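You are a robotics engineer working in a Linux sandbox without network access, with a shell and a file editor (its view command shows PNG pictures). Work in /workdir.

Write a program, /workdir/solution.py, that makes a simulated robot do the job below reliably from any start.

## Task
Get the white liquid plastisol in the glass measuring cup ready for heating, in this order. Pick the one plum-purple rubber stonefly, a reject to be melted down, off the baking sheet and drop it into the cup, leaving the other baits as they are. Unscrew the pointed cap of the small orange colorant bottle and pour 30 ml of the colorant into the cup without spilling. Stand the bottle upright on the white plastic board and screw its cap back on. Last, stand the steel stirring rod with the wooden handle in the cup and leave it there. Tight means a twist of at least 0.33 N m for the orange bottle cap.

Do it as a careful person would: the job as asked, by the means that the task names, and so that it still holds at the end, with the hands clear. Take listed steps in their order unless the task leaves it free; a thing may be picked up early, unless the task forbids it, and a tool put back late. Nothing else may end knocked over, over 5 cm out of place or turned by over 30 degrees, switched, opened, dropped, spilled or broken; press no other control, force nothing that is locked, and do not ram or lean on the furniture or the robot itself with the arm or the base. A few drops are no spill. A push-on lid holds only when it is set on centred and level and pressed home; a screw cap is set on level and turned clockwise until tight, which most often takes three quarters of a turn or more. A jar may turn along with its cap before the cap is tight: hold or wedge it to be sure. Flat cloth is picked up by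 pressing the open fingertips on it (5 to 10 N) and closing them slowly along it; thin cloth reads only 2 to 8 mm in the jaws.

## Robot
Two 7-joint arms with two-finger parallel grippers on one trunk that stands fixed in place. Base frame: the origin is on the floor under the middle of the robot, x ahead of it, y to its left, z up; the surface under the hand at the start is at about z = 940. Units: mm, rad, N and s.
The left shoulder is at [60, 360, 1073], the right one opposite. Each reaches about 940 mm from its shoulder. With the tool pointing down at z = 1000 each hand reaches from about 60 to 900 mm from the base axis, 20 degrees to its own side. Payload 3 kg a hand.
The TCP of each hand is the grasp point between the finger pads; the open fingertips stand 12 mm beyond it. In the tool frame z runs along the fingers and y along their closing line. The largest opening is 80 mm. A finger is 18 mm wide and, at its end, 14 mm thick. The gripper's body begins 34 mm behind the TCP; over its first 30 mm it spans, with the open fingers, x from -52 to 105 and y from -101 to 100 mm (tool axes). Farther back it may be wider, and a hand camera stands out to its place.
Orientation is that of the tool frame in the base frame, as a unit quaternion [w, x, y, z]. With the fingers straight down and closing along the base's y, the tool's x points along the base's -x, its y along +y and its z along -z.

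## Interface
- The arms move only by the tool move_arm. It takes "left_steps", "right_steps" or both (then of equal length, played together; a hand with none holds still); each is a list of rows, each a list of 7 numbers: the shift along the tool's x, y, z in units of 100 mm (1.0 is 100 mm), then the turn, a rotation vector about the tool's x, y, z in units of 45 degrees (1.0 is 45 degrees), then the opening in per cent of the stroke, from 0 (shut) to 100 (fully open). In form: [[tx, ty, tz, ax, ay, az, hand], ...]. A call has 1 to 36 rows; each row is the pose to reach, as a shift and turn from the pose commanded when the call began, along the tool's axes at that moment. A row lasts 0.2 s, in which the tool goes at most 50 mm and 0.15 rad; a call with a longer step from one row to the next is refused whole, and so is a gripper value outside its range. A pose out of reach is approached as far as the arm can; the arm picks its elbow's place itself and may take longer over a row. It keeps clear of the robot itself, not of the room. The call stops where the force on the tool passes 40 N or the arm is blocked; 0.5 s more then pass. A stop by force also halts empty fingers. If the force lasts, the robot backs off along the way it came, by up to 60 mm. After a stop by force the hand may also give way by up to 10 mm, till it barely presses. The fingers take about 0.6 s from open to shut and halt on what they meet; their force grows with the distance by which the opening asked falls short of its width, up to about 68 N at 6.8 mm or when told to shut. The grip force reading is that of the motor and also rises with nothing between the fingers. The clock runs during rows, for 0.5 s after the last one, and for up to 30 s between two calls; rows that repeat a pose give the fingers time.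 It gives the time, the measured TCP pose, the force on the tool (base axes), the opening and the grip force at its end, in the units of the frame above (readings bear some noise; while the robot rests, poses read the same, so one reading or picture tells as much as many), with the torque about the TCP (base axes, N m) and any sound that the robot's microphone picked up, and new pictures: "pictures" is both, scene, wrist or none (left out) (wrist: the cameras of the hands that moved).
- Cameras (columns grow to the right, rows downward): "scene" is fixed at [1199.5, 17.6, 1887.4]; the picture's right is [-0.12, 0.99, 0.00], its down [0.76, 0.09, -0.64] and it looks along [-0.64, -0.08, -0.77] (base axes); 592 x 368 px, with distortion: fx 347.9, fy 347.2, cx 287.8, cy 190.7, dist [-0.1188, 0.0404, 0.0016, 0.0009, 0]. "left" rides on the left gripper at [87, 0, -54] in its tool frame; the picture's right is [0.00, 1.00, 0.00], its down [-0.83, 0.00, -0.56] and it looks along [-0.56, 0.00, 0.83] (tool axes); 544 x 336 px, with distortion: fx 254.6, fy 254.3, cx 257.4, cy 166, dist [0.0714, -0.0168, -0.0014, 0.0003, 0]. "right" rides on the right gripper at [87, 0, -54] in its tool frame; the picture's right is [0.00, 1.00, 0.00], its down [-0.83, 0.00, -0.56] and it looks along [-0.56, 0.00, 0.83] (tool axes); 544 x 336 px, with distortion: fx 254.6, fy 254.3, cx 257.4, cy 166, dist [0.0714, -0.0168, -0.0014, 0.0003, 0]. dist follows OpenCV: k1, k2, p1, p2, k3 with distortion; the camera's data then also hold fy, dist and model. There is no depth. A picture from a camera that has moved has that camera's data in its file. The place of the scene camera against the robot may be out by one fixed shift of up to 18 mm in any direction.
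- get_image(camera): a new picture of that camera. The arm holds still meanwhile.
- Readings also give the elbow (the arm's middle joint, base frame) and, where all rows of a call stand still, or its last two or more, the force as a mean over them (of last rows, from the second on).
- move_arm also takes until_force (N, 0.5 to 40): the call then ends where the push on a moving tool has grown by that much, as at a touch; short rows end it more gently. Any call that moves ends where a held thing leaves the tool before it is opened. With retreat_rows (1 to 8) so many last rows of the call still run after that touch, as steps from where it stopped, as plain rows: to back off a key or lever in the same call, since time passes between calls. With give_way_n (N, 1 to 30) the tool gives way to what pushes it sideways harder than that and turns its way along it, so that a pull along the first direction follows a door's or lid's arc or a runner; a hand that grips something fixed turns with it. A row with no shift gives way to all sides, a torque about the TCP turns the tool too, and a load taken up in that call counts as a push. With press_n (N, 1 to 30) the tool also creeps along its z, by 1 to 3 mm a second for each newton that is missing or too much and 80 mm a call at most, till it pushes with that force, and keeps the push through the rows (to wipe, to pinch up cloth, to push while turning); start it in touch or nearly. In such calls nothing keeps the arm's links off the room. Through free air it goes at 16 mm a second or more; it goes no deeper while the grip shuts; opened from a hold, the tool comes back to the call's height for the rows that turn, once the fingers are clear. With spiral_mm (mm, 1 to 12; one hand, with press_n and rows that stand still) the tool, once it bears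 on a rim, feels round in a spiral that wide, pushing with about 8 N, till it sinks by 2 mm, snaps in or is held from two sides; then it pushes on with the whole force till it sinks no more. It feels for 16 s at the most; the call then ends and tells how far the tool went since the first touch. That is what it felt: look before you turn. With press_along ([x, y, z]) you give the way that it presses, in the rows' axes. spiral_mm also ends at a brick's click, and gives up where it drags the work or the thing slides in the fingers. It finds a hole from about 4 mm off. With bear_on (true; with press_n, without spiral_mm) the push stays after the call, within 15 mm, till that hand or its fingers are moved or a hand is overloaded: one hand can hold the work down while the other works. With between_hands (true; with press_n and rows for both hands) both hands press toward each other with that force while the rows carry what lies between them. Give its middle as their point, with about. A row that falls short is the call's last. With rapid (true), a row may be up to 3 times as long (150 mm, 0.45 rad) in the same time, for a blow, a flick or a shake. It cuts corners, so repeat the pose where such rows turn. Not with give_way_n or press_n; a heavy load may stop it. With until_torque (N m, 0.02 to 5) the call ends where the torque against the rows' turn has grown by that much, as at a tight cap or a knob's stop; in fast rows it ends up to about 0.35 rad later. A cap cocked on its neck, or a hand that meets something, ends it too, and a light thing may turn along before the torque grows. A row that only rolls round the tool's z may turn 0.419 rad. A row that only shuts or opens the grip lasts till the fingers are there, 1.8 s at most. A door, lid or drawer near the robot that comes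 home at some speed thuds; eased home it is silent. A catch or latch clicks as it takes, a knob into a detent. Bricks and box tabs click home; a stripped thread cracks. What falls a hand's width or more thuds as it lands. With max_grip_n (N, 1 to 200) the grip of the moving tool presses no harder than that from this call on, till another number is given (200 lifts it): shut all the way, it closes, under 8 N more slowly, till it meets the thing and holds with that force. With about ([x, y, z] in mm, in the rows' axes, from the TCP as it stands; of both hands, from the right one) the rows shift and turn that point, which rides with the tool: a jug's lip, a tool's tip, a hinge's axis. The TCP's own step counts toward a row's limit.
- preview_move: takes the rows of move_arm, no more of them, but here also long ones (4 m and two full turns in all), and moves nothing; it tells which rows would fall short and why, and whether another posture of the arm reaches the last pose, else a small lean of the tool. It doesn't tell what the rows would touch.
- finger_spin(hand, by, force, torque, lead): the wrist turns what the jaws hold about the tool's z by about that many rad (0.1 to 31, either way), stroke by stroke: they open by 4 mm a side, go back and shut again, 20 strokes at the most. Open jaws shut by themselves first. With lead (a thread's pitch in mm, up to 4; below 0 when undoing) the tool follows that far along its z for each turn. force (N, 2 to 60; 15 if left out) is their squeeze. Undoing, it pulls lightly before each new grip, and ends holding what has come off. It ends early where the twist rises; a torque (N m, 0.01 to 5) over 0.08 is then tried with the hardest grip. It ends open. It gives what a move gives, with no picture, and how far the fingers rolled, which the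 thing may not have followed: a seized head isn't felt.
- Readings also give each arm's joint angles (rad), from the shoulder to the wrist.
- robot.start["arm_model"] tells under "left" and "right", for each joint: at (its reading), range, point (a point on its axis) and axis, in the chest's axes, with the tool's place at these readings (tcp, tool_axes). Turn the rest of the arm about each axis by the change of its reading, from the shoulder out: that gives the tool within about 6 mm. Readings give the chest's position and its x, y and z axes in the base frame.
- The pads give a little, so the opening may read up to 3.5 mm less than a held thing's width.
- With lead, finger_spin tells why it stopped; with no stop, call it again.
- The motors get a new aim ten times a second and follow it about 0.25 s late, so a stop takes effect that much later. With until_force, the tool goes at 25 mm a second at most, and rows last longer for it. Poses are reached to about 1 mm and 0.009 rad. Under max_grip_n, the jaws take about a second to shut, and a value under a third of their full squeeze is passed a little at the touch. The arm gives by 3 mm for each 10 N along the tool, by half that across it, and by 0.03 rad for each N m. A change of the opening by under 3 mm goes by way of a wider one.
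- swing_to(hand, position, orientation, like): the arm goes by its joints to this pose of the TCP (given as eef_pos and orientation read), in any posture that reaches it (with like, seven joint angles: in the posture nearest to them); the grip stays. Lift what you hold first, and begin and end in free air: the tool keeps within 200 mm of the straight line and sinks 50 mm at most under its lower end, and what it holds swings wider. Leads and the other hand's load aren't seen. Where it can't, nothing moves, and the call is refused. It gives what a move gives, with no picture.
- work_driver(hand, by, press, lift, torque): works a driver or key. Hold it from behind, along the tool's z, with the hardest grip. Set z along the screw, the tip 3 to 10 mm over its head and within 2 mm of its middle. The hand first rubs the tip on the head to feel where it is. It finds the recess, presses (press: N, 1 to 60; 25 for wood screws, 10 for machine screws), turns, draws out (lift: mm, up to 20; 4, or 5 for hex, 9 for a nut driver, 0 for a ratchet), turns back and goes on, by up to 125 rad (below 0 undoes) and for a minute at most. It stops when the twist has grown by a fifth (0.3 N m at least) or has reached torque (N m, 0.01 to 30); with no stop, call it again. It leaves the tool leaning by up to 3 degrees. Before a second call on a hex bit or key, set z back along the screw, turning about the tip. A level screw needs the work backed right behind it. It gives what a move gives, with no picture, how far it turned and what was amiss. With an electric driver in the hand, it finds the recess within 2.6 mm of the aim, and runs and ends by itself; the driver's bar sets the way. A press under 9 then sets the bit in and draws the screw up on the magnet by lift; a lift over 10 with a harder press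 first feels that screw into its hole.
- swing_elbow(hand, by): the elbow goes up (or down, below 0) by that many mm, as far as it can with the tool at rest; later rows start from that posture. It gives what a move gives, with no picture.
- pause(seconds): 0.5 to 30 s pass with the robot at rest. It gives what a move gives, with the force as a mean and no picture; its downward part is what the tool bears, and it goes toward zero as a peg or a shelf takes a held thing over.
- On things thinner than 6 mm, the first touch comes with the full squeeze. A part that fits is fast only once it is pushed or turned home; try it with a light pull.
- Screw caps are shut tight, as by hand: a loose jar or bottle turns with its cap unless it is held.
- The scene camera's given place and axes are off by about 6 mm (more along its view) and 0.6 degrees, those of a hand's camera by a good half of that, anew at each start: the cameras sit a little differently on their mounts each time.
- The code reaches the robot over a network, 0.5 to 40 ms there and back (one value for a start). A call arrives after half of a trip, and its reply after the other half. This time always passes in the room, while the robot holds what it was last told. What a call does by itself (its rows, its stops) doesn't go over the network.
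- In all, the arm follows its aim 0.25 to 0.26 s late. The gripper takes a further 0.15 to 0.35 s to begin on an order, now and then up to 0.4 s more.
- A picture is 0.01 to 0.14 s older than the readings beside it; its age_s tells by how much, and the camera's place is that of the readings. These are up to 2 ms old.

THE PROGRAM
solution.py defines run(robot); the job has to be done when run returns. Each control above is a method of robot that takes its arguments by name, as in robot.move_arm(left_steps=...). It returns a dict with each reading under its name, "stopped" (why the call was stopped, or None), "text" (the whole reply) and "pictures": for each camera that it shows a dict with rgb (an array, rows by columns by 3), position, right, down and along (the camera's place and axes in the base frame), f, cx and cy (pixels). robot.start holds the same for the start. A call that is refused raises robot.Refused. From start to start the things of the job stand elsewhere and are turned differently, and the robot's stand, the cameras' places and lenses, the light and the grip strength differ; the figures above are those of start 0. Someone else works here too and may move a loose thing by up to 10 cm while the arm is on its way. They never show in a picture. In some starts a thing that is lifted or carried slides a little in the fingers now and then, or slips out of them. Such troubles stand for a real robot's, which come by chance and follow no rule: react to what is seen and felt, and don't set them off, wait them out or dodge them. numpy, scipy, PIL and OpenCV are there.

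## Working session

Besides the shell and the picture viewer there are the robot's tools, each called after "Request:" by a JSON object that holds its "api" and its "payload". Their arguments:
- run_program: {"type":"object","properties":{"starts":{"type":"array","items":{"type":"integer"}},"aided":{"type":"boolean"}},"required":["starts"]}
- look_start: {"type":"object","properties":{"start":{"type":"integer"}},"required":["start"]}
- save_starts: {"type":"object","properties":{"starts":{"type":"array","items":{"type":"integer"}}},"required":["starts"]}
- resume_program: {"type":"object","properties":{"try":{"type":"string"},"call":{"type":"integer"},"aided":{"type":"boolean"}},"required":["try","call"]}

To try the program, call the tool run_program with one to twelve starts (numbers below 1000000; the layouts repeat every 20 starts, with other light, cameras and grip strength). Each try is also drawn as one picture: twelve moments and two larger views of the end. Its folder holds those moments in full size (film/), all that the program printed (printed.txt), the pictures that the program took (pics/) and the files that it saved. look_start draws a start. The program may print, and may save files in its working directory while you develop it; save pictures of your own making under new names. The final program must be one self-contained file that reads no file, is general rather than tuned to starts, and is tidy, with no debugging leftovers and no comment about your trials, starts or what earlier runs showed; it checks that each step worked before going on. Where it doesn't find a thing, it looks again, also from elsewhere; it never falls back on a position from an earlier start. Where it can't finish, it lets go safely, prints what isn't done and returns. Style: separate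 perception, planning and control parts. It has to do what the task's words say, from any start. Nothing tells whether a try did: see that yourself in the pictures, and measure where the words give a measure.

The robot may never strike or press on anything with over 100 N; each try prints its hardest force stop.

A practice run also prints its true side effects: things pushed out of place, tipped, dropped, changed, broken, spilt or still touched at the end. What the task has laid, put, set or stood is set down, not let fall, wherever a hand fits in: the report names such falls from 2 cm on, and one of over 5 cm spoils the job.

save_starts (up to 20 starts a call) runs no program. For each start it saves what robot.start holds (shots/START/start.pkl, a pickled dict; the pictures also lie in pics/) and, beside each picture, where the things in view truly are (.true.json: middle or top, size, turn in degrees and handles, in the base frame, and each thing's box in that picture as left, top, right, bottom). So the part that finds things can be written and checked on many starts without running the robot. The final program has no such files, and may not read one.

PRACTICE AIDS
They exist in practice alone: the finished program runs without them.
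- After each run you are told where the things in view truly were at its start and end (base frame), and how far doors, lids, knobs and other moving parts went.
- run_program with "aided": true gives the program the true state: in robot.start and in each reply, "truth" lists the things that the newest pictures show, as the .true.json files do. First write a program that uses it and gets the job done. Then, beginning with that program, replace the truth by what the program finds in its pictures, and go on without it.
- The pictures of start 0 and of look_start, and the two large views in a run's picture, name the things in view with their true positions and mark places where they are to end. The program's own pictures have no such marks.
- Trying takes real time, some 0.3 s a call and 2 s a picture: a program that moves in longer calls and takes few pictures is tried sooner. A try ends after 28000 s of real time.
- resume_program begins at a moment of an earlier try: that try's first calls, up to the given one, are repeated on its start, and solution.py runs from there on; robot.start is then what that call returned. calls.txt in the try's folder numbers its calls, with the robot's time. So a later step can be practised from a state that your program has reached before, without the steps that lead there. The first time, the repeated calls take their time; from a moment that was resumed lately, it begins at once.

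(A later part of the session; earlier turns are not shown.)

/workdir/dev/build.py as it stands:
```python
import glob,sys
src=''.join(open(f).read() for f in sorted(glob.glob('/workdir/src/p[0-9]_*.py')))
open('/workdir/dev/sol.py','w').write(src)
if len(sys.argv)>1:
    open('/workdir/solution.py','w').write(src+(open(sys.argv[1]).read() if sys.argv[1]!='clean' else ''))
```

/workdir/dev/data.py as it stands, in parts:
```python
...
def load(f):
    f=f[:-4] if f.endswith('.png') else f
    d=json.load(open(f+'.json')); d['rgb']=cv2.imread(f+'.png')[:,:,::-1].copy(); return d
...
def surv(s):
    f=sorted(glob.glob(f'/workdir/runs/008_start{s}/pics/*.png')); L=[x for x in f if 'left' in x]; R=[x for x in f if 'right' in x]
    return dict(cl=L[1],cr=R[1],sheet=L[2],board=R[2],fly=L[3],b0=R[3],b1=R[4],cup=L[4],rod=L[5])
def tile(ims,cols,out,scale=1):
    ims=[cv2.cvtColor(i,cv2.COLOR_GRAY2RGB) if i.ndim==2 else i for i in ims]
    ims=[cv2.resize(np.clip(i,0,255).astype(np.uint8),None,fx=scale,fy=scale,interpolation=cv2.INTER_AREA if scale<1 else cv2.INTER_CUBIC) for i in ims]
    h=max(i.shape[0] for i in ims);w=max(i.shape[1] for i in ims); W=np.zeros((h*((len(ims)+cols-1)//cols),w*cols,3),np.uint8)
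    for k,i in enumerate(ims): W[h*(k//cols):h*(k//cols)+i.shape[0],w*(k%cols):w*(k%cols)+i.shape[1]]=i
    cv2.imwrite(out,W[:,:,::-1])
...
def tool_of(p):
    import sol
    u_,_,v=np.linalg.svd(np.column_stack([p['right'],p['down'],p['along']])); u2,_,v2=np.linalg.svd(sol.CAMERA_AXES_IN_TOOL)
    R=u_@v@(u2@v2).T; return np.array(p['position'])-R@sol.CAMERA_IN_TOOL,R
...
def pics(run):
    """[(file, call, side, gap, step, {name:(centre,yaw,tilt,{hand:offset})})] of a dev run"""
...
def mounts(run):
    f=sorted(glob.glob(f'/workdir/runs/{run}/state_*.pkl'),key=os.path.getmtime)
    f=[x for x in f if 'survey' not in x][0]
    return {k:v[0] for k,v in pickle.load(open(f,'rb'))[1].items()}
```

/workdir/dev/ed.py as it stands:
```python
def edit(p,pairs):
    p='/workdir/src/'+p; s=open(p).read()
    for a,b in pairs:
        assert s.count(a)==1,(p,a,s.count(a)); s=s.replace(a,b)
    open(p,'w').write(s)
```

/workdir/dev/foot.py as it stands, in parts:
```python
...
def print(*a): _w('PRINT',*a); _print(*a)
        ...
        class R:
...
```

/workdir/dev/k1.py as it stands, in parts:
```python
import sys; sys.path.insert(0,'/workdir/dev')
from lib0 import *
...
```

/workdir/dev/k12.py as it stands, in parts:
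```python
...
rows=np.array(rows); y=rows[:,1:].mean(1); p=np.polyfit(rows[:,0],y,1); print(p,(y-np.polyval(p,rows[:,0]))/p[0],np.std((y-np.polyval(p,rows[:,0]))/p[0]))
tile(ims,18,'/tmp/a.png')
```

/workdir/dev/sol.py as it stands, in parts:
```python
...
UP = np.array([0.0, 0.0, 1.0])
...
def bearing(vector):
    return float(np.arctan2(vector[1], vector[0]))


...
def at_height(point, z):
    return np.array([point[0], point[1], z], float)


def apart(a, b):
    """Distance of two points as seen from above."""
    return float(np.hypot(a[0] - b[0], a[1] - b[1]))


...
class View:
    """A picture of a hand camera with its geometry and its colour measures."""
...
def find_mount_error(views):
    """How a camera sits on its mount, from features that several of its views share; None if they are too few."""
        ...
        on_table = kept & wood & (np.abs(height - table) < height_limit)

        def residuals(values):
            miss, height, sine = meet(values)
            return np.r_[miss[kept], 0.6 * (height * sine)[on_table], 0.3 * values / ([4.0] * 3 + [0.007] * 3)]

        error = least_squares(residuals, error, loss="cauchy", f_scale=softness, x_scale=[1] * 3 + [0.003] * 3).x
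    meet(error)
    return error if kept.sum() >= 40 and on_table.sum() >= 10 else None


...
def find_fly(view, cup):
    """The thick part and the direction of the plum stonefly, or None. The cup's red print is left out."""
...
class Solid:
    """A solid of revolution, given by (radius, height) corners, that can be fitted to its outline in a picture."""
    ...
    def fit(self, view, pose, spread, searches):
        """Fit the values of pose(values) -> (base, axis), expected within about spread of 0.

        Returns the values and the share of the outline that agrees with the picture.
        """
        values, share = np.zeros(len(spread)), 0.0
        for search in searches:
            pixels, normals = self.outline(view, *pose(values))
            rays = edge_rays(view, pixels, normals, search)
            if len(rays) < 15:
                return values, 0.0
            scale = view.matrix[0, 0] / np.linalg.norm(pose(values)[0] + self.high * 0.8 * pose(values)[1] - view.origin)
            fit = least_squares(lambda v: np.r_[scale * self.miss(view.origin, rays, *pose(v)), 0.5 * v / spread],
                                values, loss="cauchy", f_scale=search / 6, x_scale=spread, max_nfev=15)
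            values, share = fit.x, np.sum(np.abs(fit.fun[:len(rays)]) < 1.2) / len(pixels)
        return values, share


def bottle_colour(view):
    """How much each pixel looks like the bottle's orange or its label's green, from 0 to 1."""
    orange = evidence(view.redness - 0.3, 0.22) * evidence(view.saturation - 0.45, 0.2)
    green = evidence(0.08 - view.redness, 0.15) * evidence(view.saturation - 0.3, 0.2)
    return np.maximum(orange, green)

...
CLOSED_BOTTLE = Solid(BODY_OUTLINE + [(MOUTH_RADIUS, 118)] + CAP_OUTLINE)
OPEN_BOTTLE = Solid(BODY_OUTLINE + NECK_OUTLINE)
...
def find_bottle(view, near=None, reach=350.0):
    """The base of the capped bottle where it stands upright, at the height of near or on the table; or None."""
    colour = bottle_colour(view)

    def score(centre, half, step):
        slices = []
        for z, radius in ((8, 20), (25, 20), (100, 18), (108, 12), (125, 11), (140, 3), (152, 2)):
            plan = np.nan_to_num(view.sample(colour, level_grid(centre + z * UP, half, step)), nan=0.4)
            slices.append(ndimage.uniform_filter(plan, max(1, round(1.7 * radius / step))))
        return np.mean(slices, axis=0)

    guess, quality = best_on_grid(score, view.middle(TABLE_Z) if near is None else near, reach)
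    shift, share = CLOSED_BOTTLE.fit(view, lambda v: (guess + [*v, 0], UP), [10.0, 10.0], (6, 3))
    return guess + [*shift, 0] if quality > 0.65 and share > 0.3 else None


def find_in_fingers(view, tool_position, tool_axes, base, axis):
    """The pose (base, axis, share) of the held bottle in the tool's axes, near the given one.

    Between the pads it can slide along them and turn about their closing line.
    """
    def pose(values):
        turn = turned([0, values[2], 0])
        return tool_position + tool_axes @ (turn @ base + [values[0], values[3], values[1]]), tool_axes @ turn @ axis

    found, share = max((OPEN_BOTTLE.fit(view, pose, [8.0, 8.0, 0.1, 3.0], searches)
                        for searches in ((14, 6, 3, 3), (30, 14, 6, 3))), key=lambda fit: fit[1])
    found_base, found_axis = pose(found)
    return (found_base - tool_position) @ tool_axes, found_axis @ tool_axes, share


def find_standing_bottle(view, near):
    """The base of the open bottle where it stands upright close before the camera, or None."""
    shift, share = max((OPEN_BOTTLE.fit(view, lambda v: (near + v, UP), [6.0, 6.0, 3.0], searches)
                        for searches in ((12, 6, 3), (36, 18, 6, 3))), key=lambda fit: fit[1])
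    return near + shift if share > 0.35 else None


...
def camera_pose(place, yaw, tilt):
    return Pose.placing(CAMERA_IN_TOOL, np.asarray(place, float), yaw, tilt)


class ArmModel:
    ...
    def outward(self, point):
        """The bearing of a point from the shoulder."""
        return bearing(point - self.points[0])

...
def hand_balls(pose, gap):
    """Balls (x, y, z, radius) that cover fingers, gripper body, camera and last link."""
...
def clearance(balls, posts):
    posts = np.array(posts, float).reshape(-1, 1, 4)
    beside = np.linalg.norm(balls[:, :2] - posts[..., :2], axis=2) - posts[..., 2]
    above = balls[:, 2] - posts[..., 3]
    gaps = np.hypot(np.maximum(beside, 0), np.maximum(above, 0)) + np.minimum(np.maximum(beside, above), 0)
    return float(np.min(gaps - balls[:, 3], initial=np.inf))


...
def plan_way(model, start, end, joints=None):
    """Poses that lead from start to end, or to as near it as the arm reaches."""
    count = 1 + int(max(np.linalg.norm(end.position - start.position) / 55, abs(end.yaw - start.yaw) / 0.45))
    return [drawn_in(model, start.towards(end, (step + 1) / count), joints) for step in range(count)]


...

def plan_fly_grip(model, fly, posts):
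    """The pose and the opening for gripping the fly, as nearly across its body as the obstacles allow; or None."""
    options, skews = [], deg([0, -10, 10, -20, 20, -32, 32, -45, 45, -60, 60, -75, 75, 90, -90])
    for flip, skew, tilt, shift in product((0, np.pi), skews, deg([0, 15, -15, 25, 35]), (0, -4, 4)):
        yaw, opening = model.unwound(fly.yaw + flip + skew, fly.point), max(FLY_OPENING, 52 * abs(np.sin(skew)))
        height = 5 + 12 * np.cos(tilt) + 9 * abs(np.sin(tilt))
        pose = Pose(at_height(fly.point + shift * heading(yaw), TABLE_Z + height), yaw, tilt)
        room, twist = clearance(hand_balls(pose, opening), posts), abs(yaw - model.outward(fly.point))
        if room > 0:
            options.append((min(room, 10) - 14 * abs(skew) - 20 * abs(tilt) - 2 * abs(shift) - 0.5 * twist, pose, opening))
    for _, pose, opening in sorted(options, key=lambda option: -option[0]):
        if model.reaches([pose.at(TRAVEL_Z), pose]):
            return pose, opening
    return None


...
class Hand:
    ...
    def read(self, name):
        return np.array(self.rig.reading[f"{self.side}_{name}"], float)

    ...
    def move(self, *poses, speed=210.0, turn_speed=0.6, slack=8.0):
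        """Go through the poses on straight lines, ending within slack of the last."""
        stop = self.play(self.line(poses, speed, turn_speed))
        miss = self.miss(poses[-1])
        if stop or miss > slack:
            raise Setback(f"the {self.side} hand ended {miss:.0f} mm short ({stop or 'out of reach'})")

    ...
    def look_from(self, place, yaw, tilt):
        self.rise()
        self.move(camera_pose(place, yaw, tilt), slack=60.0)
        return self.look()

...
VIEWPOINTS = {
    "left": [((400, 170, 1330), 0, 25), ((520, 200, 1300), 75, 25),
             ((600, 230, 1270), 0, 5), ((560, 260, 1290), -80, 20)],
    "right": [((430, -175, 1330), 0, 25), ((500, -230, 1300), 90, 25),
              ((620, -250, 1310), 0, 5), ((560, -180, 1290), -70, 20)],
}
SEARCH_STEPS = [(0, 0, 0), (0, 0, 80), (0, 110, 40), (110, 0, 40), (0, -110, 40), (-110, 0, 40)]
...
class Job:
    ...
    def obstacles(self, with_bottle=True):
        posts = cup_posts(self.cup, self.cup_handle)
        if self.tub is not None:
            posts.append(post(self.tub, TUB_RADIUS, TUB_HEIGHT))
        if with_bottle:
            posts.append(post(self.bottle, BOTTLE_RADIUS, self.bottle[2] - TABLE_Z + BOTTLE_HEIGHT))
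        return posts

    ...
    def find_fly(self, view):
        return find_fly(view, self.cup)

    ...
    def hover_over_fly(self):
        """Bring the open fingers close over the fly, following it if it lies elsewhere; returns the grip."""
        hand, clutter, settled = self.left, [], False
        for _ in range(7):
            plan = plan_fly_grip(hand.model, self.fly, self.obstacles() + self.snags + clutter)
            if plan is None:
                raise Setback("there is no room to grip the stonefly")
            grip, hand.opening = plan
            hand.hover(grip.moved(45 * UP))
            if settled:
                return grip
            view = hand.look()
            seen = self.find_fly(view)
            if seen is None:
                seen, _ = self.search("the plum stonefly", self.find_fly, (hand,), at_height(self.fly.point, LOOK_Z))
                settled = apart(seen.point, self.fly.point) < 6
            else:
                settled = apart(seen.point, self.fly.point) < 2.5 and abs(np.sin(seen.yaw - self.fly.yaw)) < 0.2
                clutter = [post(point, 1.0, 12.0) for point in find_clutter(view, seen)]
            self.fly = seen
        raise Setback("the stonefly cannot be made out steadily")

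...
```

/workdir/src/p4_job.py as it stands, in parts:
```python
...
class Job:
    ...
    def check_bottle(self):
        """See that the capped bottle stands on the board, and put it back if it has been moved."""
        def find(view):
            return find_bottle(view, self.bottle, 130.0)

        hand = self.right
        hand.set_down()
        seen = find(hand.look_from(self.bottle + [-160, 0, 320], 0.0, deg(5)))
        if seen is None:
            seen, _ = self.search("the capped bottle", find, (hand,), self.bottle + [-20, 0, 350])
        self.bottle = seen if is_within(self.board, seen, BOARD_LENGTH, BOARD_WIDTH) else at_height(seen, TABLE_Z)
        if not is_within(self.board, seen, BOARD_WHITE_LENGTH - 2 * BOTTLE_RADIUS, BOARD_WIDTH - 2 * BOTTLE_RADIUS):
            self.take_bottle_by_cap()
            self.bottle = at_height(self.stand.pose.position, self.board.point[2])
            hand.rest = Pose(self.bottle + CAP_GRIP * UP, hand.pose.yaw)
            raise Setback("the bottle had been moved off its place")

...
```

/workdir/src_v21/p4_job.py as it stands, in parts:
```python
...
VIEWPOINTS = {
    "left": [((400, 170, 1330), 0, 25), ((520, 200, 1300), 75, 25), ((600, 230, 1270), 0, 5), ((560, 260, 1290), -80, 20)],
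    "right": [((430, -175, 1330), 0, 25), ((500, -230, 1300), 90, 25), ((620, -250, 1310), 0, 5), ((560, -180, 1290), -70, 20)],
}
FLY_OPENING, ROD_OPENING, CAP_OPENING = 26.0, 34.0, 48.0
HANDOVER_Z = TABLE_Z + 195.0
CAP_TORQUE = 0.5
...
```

```bash
cd /workdir; cat > /tmp/t4.py <<'EOF'
import sys; sys.path.insert(0,'/workdir/dev')
src=open('/workdir/dev/sol.py').read().replace("    return error if kept.sum() >= 40","    print([len(f[0]) for f in features],'matches',len(kept),'kept',kept.sum(),'wood',(kept&wood).sum(),'table',on_table.sum(),table,error[:3].round(1),(error[3:]*1000).round(1))\n    return error if kept.sum() >= 40")
exec(src)
from data import *
for run in sorted(os.listdir('/workdir/runs')):
    if run[:3] not in('041','043') or run in ('043_start221','043_start226','043_start231','043_start236'): continue
    P=pics(run)
    for side in('right','left'):
        V=[View(load(f),gap,np.zeros(6)) for f,n,s,gap,step,T in P if s==side and step=='survey'][:4]
        print(run,side,end=' '); find_mount_error(V)
        if run=='043_start244' and side=='left': ims=[v.rgb for v in V]
P=pics('043_start240'); M=mounts('043_start240')
ims+=[View(load(f),gap,M[s]).rgb for f,n,s,gap,step,T in P if n in(162,169)]
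tile(ims,2,'/tmp/a.png')
EOF
python3 /tmp/t4.py
```

```text
041_start221 right [1062, 662, 1132, 706] matches 684 kept 241 wood 95 table 57 -1.0 [ 0.2 -1.8 -1.8] [-2.4  1.3 -0. ]
041_start221 left [782, 583, 760, 725] matches 528 kept 202 wood 110 table 77 0.0 [ 0.6 -0.9  1.2] [6.4 7.  2.6]
041_start226 right [978, 663, 1019, 610] matches 652 kept 188 wood 52 table 22 0.0 [0.3 0.7 4.7] [ 1.3 -2.   1. ]
041_start226 left [772, 620, 898, 847] matches 470 kept 191 wood 87 table 51 0.0 [ 1.9  2.7 -4. ] [-7.3  4.  -1.1]
041_start228 right [1147, 637, 1153, 701] matches 760 kept 267 wood 110 table 80 0.0 [-5.4  2.   1.4] [-4.4 -0.5 -7.8]
041_start228 left [825, 594, 880, 867] matches 457 kept 184 wood 78 table 49 0.0 [ 1.6  3.4 -0.7] [-8.4 -7.7 -2.5]
041_start231 right [984, 644, 1140, 617] matches 690 kept 256 wood 107 table 62 0.0 [-1.5 -0.3  0.8] [-3.6  4.8 -0.4]
041_start231 left [636, 577, 701, 724] matches 333 kept 106 wood 43 table 19 0.0 [5.8 0.1 2.3] [ -7.3 -10.9  -3.1]
041_start234 right [876, 500, 917, 497] matches 600 kept 195 wood 58 table 23 -1.0 [ 2.5 -1.6  0.8] [ 3.9 -3.4 -0.9]
041_start234 left [877, 847, 882, 936] matches 573 kept 208 wood 100 table 41 0.0 [ 1.8  0.6 -9.7] [-0.2  3.3 -0. ]
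041_start236 right [1106, 626, 1086, 680] matches 724 kept 286 wood 119 table 68 0.0 [ 2.9 -0.6 -4.9] [ -1.5 -11.3  -4.2]
041_start236 left [895, 722, 1027, 999] matches 554 kept 204 wood 82 table 46 0.0 [-2.7 -0.4 -9.7] [-0.6  0.6 -0.7]
041_start237 right [1111, 696, 1113, 679] matches 723 kept 265 wood 108 table 69 0.0 [ 1.4 -0.  -5.9] [-3.7 -8.1 -9. ]
041_start237 left [801, 616, 812, 819] matches 467 kept 201 wood 111 table 66 1.0 [-1.6  2.6  5.1] [5.  0.3 4.8]
041_start238 right [950, 535, 928, 583] matches 634 kept 231 wood 79 table 39 0.0 [ -3.3  -1.  -12.8] [-6.3 -1.1 -4.4]
041_start238 left [926, 649, 1028, 854] matches 594 kept 226 wood 117 table 81 0.0 [-3.1  1.4 -5.8] [-2.9  2.1 -1.6]
043_start240 right [907, 582, 1076, 611] matches 609 kept 243 wood 92 table 59 0.0 [ 2.2  2.5 -2.5] [3.4 1.9 6.2]
043_start240 left [607, 475, 528, 580] matches 404 kept 165 wood 80 table 44 0.0 [-0.1  4.8 -1.6] [ 5.4 -1.9  0.5]
043_start242 right [946, 658, 1066, 575] matches 591 kept 210 wood 62 table 28 0.0 [ 0.8  2.7 -0.1] [-2.8  5.7 -5.1]
043_start242 left [616, 508, 645, 731] matches 447 kept 203 wood 90 table 54 0.0 [ 2.3 -0.8 -0.6] [ 1.7 -0.5 -3.4]
043_start243 right [1079, 574, 1003, 563] matches 673 kept 265 wood 102 table 61 0.0 [ 3.2 -2.6  5.1] [-10.2  -2.7  -6.1]
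043_start243 left [954, 631, 951, 837] matches 540 kept 203 wood 85 table 64 0.0 [ 2.1  2.9 -0.2] [-0.9 -1.2 -6.4]
043_start244 right [854, 463, 787, 472] matches 550 kept 236 wood 83 table 41 0.0 [ 0.3 -1.4  4.4] [-5.4  3.7  3.1]
043_start244 left [634, 528, 663, 729] matches 376 kept 94 wood 25 table 9 0.0 [4.1 1.2 1.8] [-5.1  1.3 -1.6]
```

View /tmp/a.png

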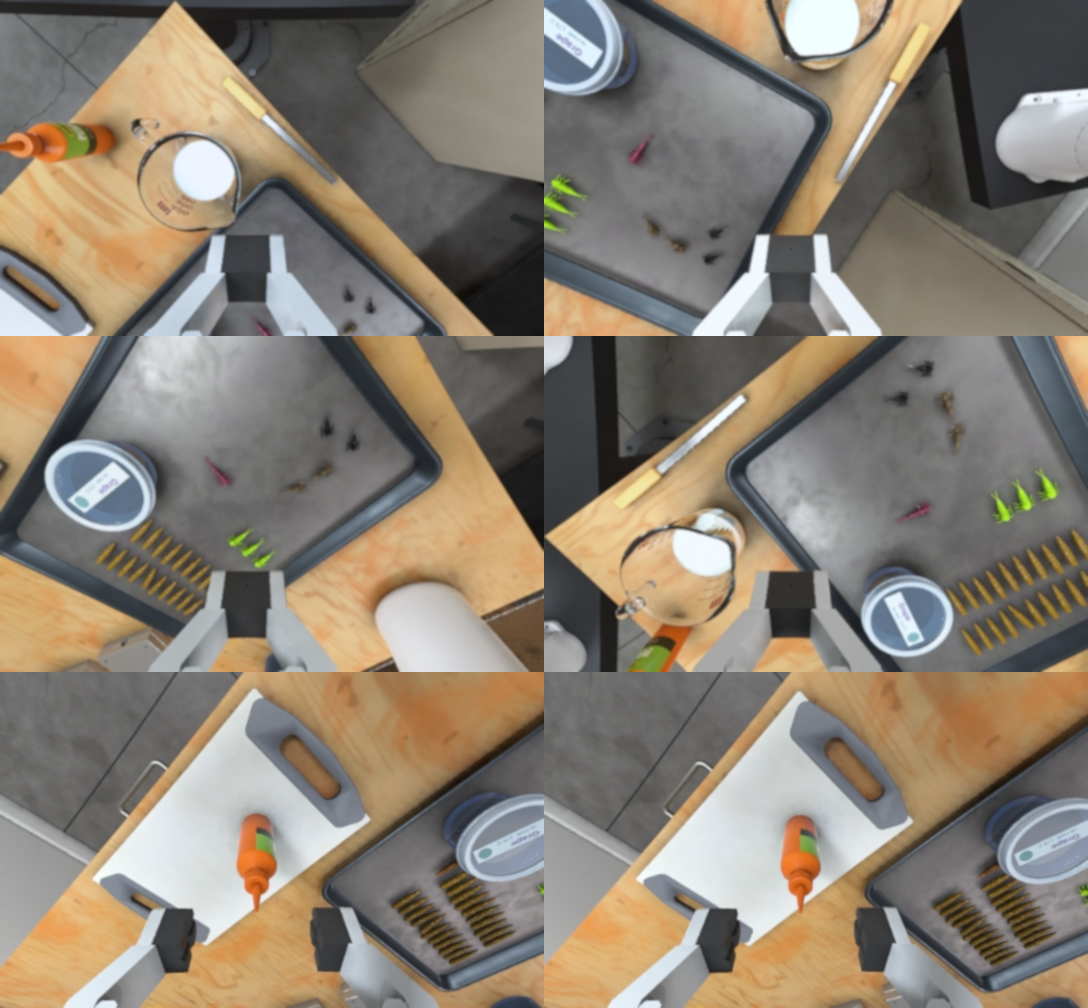

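```bash
cd /workdir; cat > /tmp/t5.py <<'EOF'
import sys; sys.path.insert(0,'/workdir/dev')
from sol import *; import sol
from data import *
np.set_printoptions(precision=1,suppress=True)
for run in sorted(os.listdir('/workdir/runs')):
    if run[:3] not in('041','043'): continue
    M=mounts(run)
    if run=='043_start244': M['left']=np.array([4.1,1.2,1.8,-.0051,.0013,-.0016])
    k=0
    for f,n,side,gap,step,T in pics(run):
        if step=='drop_fly' and 'fly' in T and 'l' in T['fly'][3] and gap>20 and T['fly'][0][2]<950 and k<2:
            p=load(f); v=View(p,gap,M[side]); r=find_fly(v,np.array([400,0,940.])); _,R=tool_of(p); k+=1
            if r: print(run,n,'yaw %.1f'%bearing(-R[:,0]),'err tool',((r.point-T['fly'][0])@R)[:2],'err base',(r.point-T['fly'][0])[:2])
bg=sol.best_on_grid
def b2(*a):
    r=bg(*a); print('  grid',r[0],round(r[1],2),end=''); return r
sol.best_on_grid=b2
ft=Solid.fit
def f2(s,*a):
    r=ft(s,*a); print('  fit',r[0],round(r[1],2),end=''); return r
Solid.fit=f2
for run in sorted(os.listdir('/workdir/runs')):
    if run[:3] not in('043',): continue
    M=mounts(run)
    for f,n,side,gap,step,T in pics(run):
        if side=='right' and step=='close_bottle' and 'bottle' in T and 'cap' in T and T['cap'][0][2]>1080:
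            v=View(load(f),gap,M[side]); c=T['bottle'][0]; print(run,n,c,end=''); print(find_bottle(v,at_height(c,c[2]-63),130.) is not None)
EOF
python3 /tmp/t5.py
```

```text
041_start221 27 yaw -2.3 err tool [  5.9 -12.8] err base [-5.5 13. ]
041_start221 32 yaw 1.3 err tool [-5.1  1.7] err base [-0.3  5.8]
041_start226 27 yaw -2.3 err tool [5.3 0.6] err base [4.1 3.5]
041_start226 29 yaw -2.3 err tool [4.7 0.7] err base [3.7 3. ]
041_start228 27 yaw -2.3 err tool [5.7 0.5] err base [4.2 3.9]
041_start228 29 yaw -2.3 err tool [5.4 0.8] err base [4.1 3.5]
041_start231 27 yaw -2.3 err tool [6.4 1.3] err base [5.3 3.8]
041_start231 32 yaw 0.9 err tool [-6.   4.1] err base [0.6 7.7]
041_start234 27 yaw -2.3 err tool [6.3 0.6] err base [4.8 4.1]
041_start234 29 yaw -2.3 err tool [6.6 0.8] err base [5.1 4.4]
041_start236 27 yaw -2.3 err tool [4.7 1.2] err base [4.  2.6]
041_start237 27 yaw -2.3 err tool [4.  1.5] err base [3.8 2. ]
041_start238 27 yaw -2.3 err tool [5.  2.4] err base [5.2 2. ]
041_start238 29 yaw -2.3 err tool [5.2 2.4] err base [5.3 2.3]
043_start240 27 yaw -2.3 err tool [2.7 1.5] err base [2.9 1. ]
043_start242 27 yaw -2.3 err tool [7.  0.9] err base [5.4 4.5]
043_start242 29 yaw -2.3 err tool [7.2 1.2] err base [5.7 4.6]
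043_start243 27 yaw -2.3 err tool [5.  1.2] err base [4.3 2.9]
043_start244 27 yaw -2.3 err tool [7.8 2.7] err base [7.2 3.9]
043_start244 32 yaw 0.7 err tool [ 2.6 -0.4] err base [-1.8 -1.9]
043_start221 154 [ 697. -263. 1014.]  grid [ 684.5 -263.   951. ] 0.74  fit [12.7 -0.9] 0.52True
043_start226 156 [ 656. -221. 1014.]  grid [ 642.5 -218.5  951. ] 0.75  fit [11.8 -0.4] 0.59True
043_start236 115 [ 677. -242. 1014.]  grid [ 688.  -240.5  951. ] 0.72  fit [-10.8  -1.7] 0.5True
043_start236 118 [ 677. -242. 1014.]  grid [ 676.  -239.5  951. ] 0.88  fit [ 0.8 -0.3] 0.58True
043_start240 162 [ 738. -248. 1014.]  grid [ 729. -247.  951.] 0.73  fit [10.2 -0.5] 0.55True
043_start240 164 [ 738. -248. 1014.]  grid [ 741. -235.  951.] 0.71  fit [  3.  -12.6] 0.08False
043_start240 166 [ 738. -248. 1014.]  grid [ 743. -237.  951.] 0.69  fit [ 4.1 -9.1] 0.04False
043_start240 169 [ 738. -248. 1014.]  grid [ 723.5 -245.   951. ] 0.77  fit [15.7 -2.8] 0.55True
043_start242 167 [ 674. -215. 1014.]  grid [ 665.  -216.5  951. ] 0.85  fit [9.8 0.5] 0.54True
043_start243 168 [ 684. -299. 1014.]  grid [ 675. -297.  951.] 0.77  fit [ 9.6 -0.7] 0.55True
```

```bash
cd /workdir; cat > /tmp/e4.py <<'EOF'
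import sys,re; sys.path.insert(0,'/workdir/dev')
from ed import edit
edit('p1_see.py',[('''    shift, share = CLOSED_BOTTLE.fit(view, lambda v: (guess + [*v, 0], UP), [10.0, 10.0], (6, 3))
''','''    shift, share = CLOSED_BOTTLE.best_fit(view, lambda v: (guess + [*v, 0], UP), [10.0, 10.0], (6, 3), (16, 8, 3))
'''),
('''    found, share = max((OPEN_BOTTLE.fit(view, pose, [8.0, 8.0, 0.1, 3.0], searches)
                        for searches in ((14, 6, 3, 3), (30, 14, 6, 3))), key=lambda fit: fit[1])
''','''    found, share = OPEN_BOTTLE.best_fit(view, pose, [8.0, 8.0, 0.1, 3.0], (14, 6, 3, 3), (30, 14, 6, 3))
'''),
('''    shift, share = max((OPEN_BOTTLE.fit(view, lambda v: (near + v, UP), [6.0, 6.0, 3.0], searches)
                        for searches in ((12, 6, 3), (36, 18, 6, 3))), key=lambda fit: fit[1])
''','''    shift, share = OPEN_BOTTLE.best_fit(view, lambda v: (near + v, UP), [6.0, 6.0, 3.0], (12, 6, 3), (36, 18, 6, 3))
'''),
('''        return values, share


def bottle_colour''','''        return values, share

    def best_fit(self, view, pose, spread, *schedules):
        """The best of the fits that narrow their search for edges by each of the schedules (pixels)."""
        return max((self.fit(view, pose, spread, searches) for searches in schedules), key=lambda fit: fit[1])


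def bottle_colour'''),
('on_table.sum() >= 10 else None','on_table.sum() >= 5 else None')])
edit('p2_plan.py',[('''def plan_fly_grip(model, fly, posts):
    """The pose and the opening for gripping the fly, as nearly across its body as the obstacles allow; or None."""
''','''def plan_fly_grip(model, fly, posts, last=None):
    """The pose and the opening for gripping the fly, as nearly across its body as the obstacles allow; or None.

    If a grip was planned before, one like that last one is preferred.
    """
'''),
('''        room, twist = clearance(hand_balls(pose, opening), posts), abs(yaw - model.outward(fly.point))
        if room > 0:
            options.append((min(room, 10) - 14 * abs(skew) - 20 * abs(tilt) - 2 * abs(shift) - 0.5 * twist, pose, opening))
''','''        room = clearance(hand_balls(pose, opening), posts)
        twist = 0.5 * abs(yaw - model.outward(fly.point)) if last is None else 3 * abs(yaw - last.yaw)
        if room > 0:
            options.append((min(room, 10) - 14 * abs(skew) - 20 * abs(tilt) - 2 * abs(shift) - twist, pose, opening))
''')])
edit('p3_hand.py',[('''        self.move(camera_pose(place, yaw, tilt), slack=60.0)
''','''        self.move(*plan_way(self.model, self.pose, camera_pose(place, yaw, tilt)), slack=60.0)
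''')])
edit('p4_job.py',[('''        hand, clutter, settled = self.left, [], False
        for _ in range(7):
            plan = plan_fly_grip(hand.model, self.fly, self.obstacles() + self.snags + clutter)
''','''        hand, grip, clutter, settled = self.left, None, [], False
        for tolerance in (2.5, 2.5, 3.5, 5.0, 6.0, 8.0, 8.0):
            plan = plan_fly_grip(hand.model, self.fly, self.obstacles() + self.snags + clutter, grip)
'''),
('''apart(seen.point, self.fly.point) < 2.5 and abs(np.sin(seen.yaw - self.fly.yaw)) < 0.2''','''max(apart(seen.point, self.fly.point), 12 * abs(np.sin(seen.yaw - self.fly.yaw))) < tolerance'''),
('''    "left": [((400, 170, 1330), 0, 25), ((520, 200, 1300), 75, 25),
             ((600, 230, 1270), 0, 5), ((560, 260, 1290), -80, 20)],
    "right": [((430, -175, 1330), 0, 25), ((500, -230, 1300), 90, 25),
              ((620, -250, 1310), 0, 5), ((560, -180, 1290), -70, 20)],
''','''    "left": [((400, 170, 1330), 0, 25), ((520, 200, 1300), 75, 25), ((600, 230, 1270), 0, 5),
             ((560, 260, 1290), -80, 20), ((570, 30, 1280), -110, 25), ((470, -10, 1290), -20, 20)],
    "right": [((430, -175, 1330), 0, 25), ((500, -230, 1300), 90, 25), ((620, -250, 1310), 0, 5),
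              ((560, -180, 1290), -70, 20), ((490, -50, 1280), -20, 20)],
''')])
EOF
python3 /tmp/e4.py; python3 dev/build.py; python3 dev/names.py | tail -1
cat > /tmp/t6.py <<'EOF'
import sys,time; sys.path.insert(0,'/workdir/dev')
from sol import *; import sol
from data import *
from multiprocessing import Pool
np.set_printoptions(precision=1,suppress=True)
def one(run):
    M=mounts(run); out=[]
    for f,n,side,gap,step,T in pics(run):
        if side=='right' and 'bottle' in T and T['bottle'][0][2]<1020 and T['bottle'][2]<2 and step in('survey','open_bottle','close_bottle'):
            if step=='close_bottle' and not('cap' in T and T['cap'][0][2]>1070): continue
            v=View(load(f),gap,M[side]); c=T['bottle'][0]; r=find_bottle(v,at_height(c+[7,-5,0],c[2]-63),130.) if step!='survey' else find_bottle(v)
            out.append('%s%d:%s'%(step[0],n,'-' if r is None else '%.1f'%apart(r,c)))
    return run+' '+' '.join(out)
for l in Pool(4).map(one,[r for r in sorted(os.listdir('/workdir/runs')) if r[:3] in('041','043')]): print(l)
EOF
OMP_NUM_THREADS=1 python3 /tmp/t6.py; nproc
```

```text
lines 1923 longest 125
041_start221 s3:1.7 s5:0.8 s7:- s9:1.0 o60:- o64:0.5 o67:1.2 c215:- c217:- c219:1.6
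041_start226 s3:1.1 s5:1.7 s7:- s9:2.4 o54:- o58:0.7 o61:1.3 c207:- c209:- c211:0.8
041_start228 s3:0.9 s5:- s7:- s9:- o54:- o58:0.4 o61:1.8 c169:- c171:- c173:0.9
041_start231 s3:0.9 s5:1.5 s7:- s9:- o59:- o63:0.7 o66:1.9 c232:- c234:- c236:1.2
041_start234 s3:0.8 s5:- s7:- s9:- o55:- o59:1.9 o62:0.5 o70:2.1 o73:0.5 c232:- c234:- c236:0.8
041_start236 s3:1.8 s5:- s7:- s9:- o52:- o56:0.8 o59:2.3 c168:0.7 c171:2.7 c188:- c190:- c192:1.5
041_start237 s3:1.4 s5:- s7:- s9:- o52:- o56:0.9 o59:1.9
041_start238 s3:0.3 s5:0.7 s7:- s9:0.5 o53:- o55:1.3 o58:0.8 c222:- c224:- c226:0.8
043_start221 s3:2.8 s5:0.2 s7:- s9:0.6 o25:- o29:1.8 o32:1.7 c154:0.9
043_start226 s3:1.9 s5:1.3 s7:- s9:2.9 o25:- o29:1.9 o32:2.7 c156:2.7
043_start231 s3:0.6 s5:1.0 s7:- s9:- o25:- o29:0.8 o32:1.7
043_start236 s3:1.0 s5:- s7:- s9:- o25:- o29:0.6 o32:2.1 c115:0.2 c118:2.3
043_start240 s3:1.5 s5:- s7:- s9:- o54:- o56:0.8 o59:1.3 c162:1.8 c164:- c166:- c169:0.6
043_start242 s3:1.8 s5:- s7:- s9:- o53:- o57:0.9 o60:1.8 c167:1.2
043_start243 s3:1.0 s5:- s7:- s9:- o54:- o56:3.7 o59:2.4 c168:1.4
043_start244 s3:0.9 s5:0.4 s7:- s9:-
2
```

```bash
cd /workdir; python3 - <<'EOF'
import sys; sys.path.insert(0,'/workdir/dev')
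from ed import edit
edit('p4_job.py',[('self.bottle + [-20, 0, 350])','self.bottle + [-110, 0, 390])')])
EOF
: > dev/conf.py; python3 dev/build.py dev/foot.py; rm -rf runs/042_*/pics
```

```text
(no output)
```

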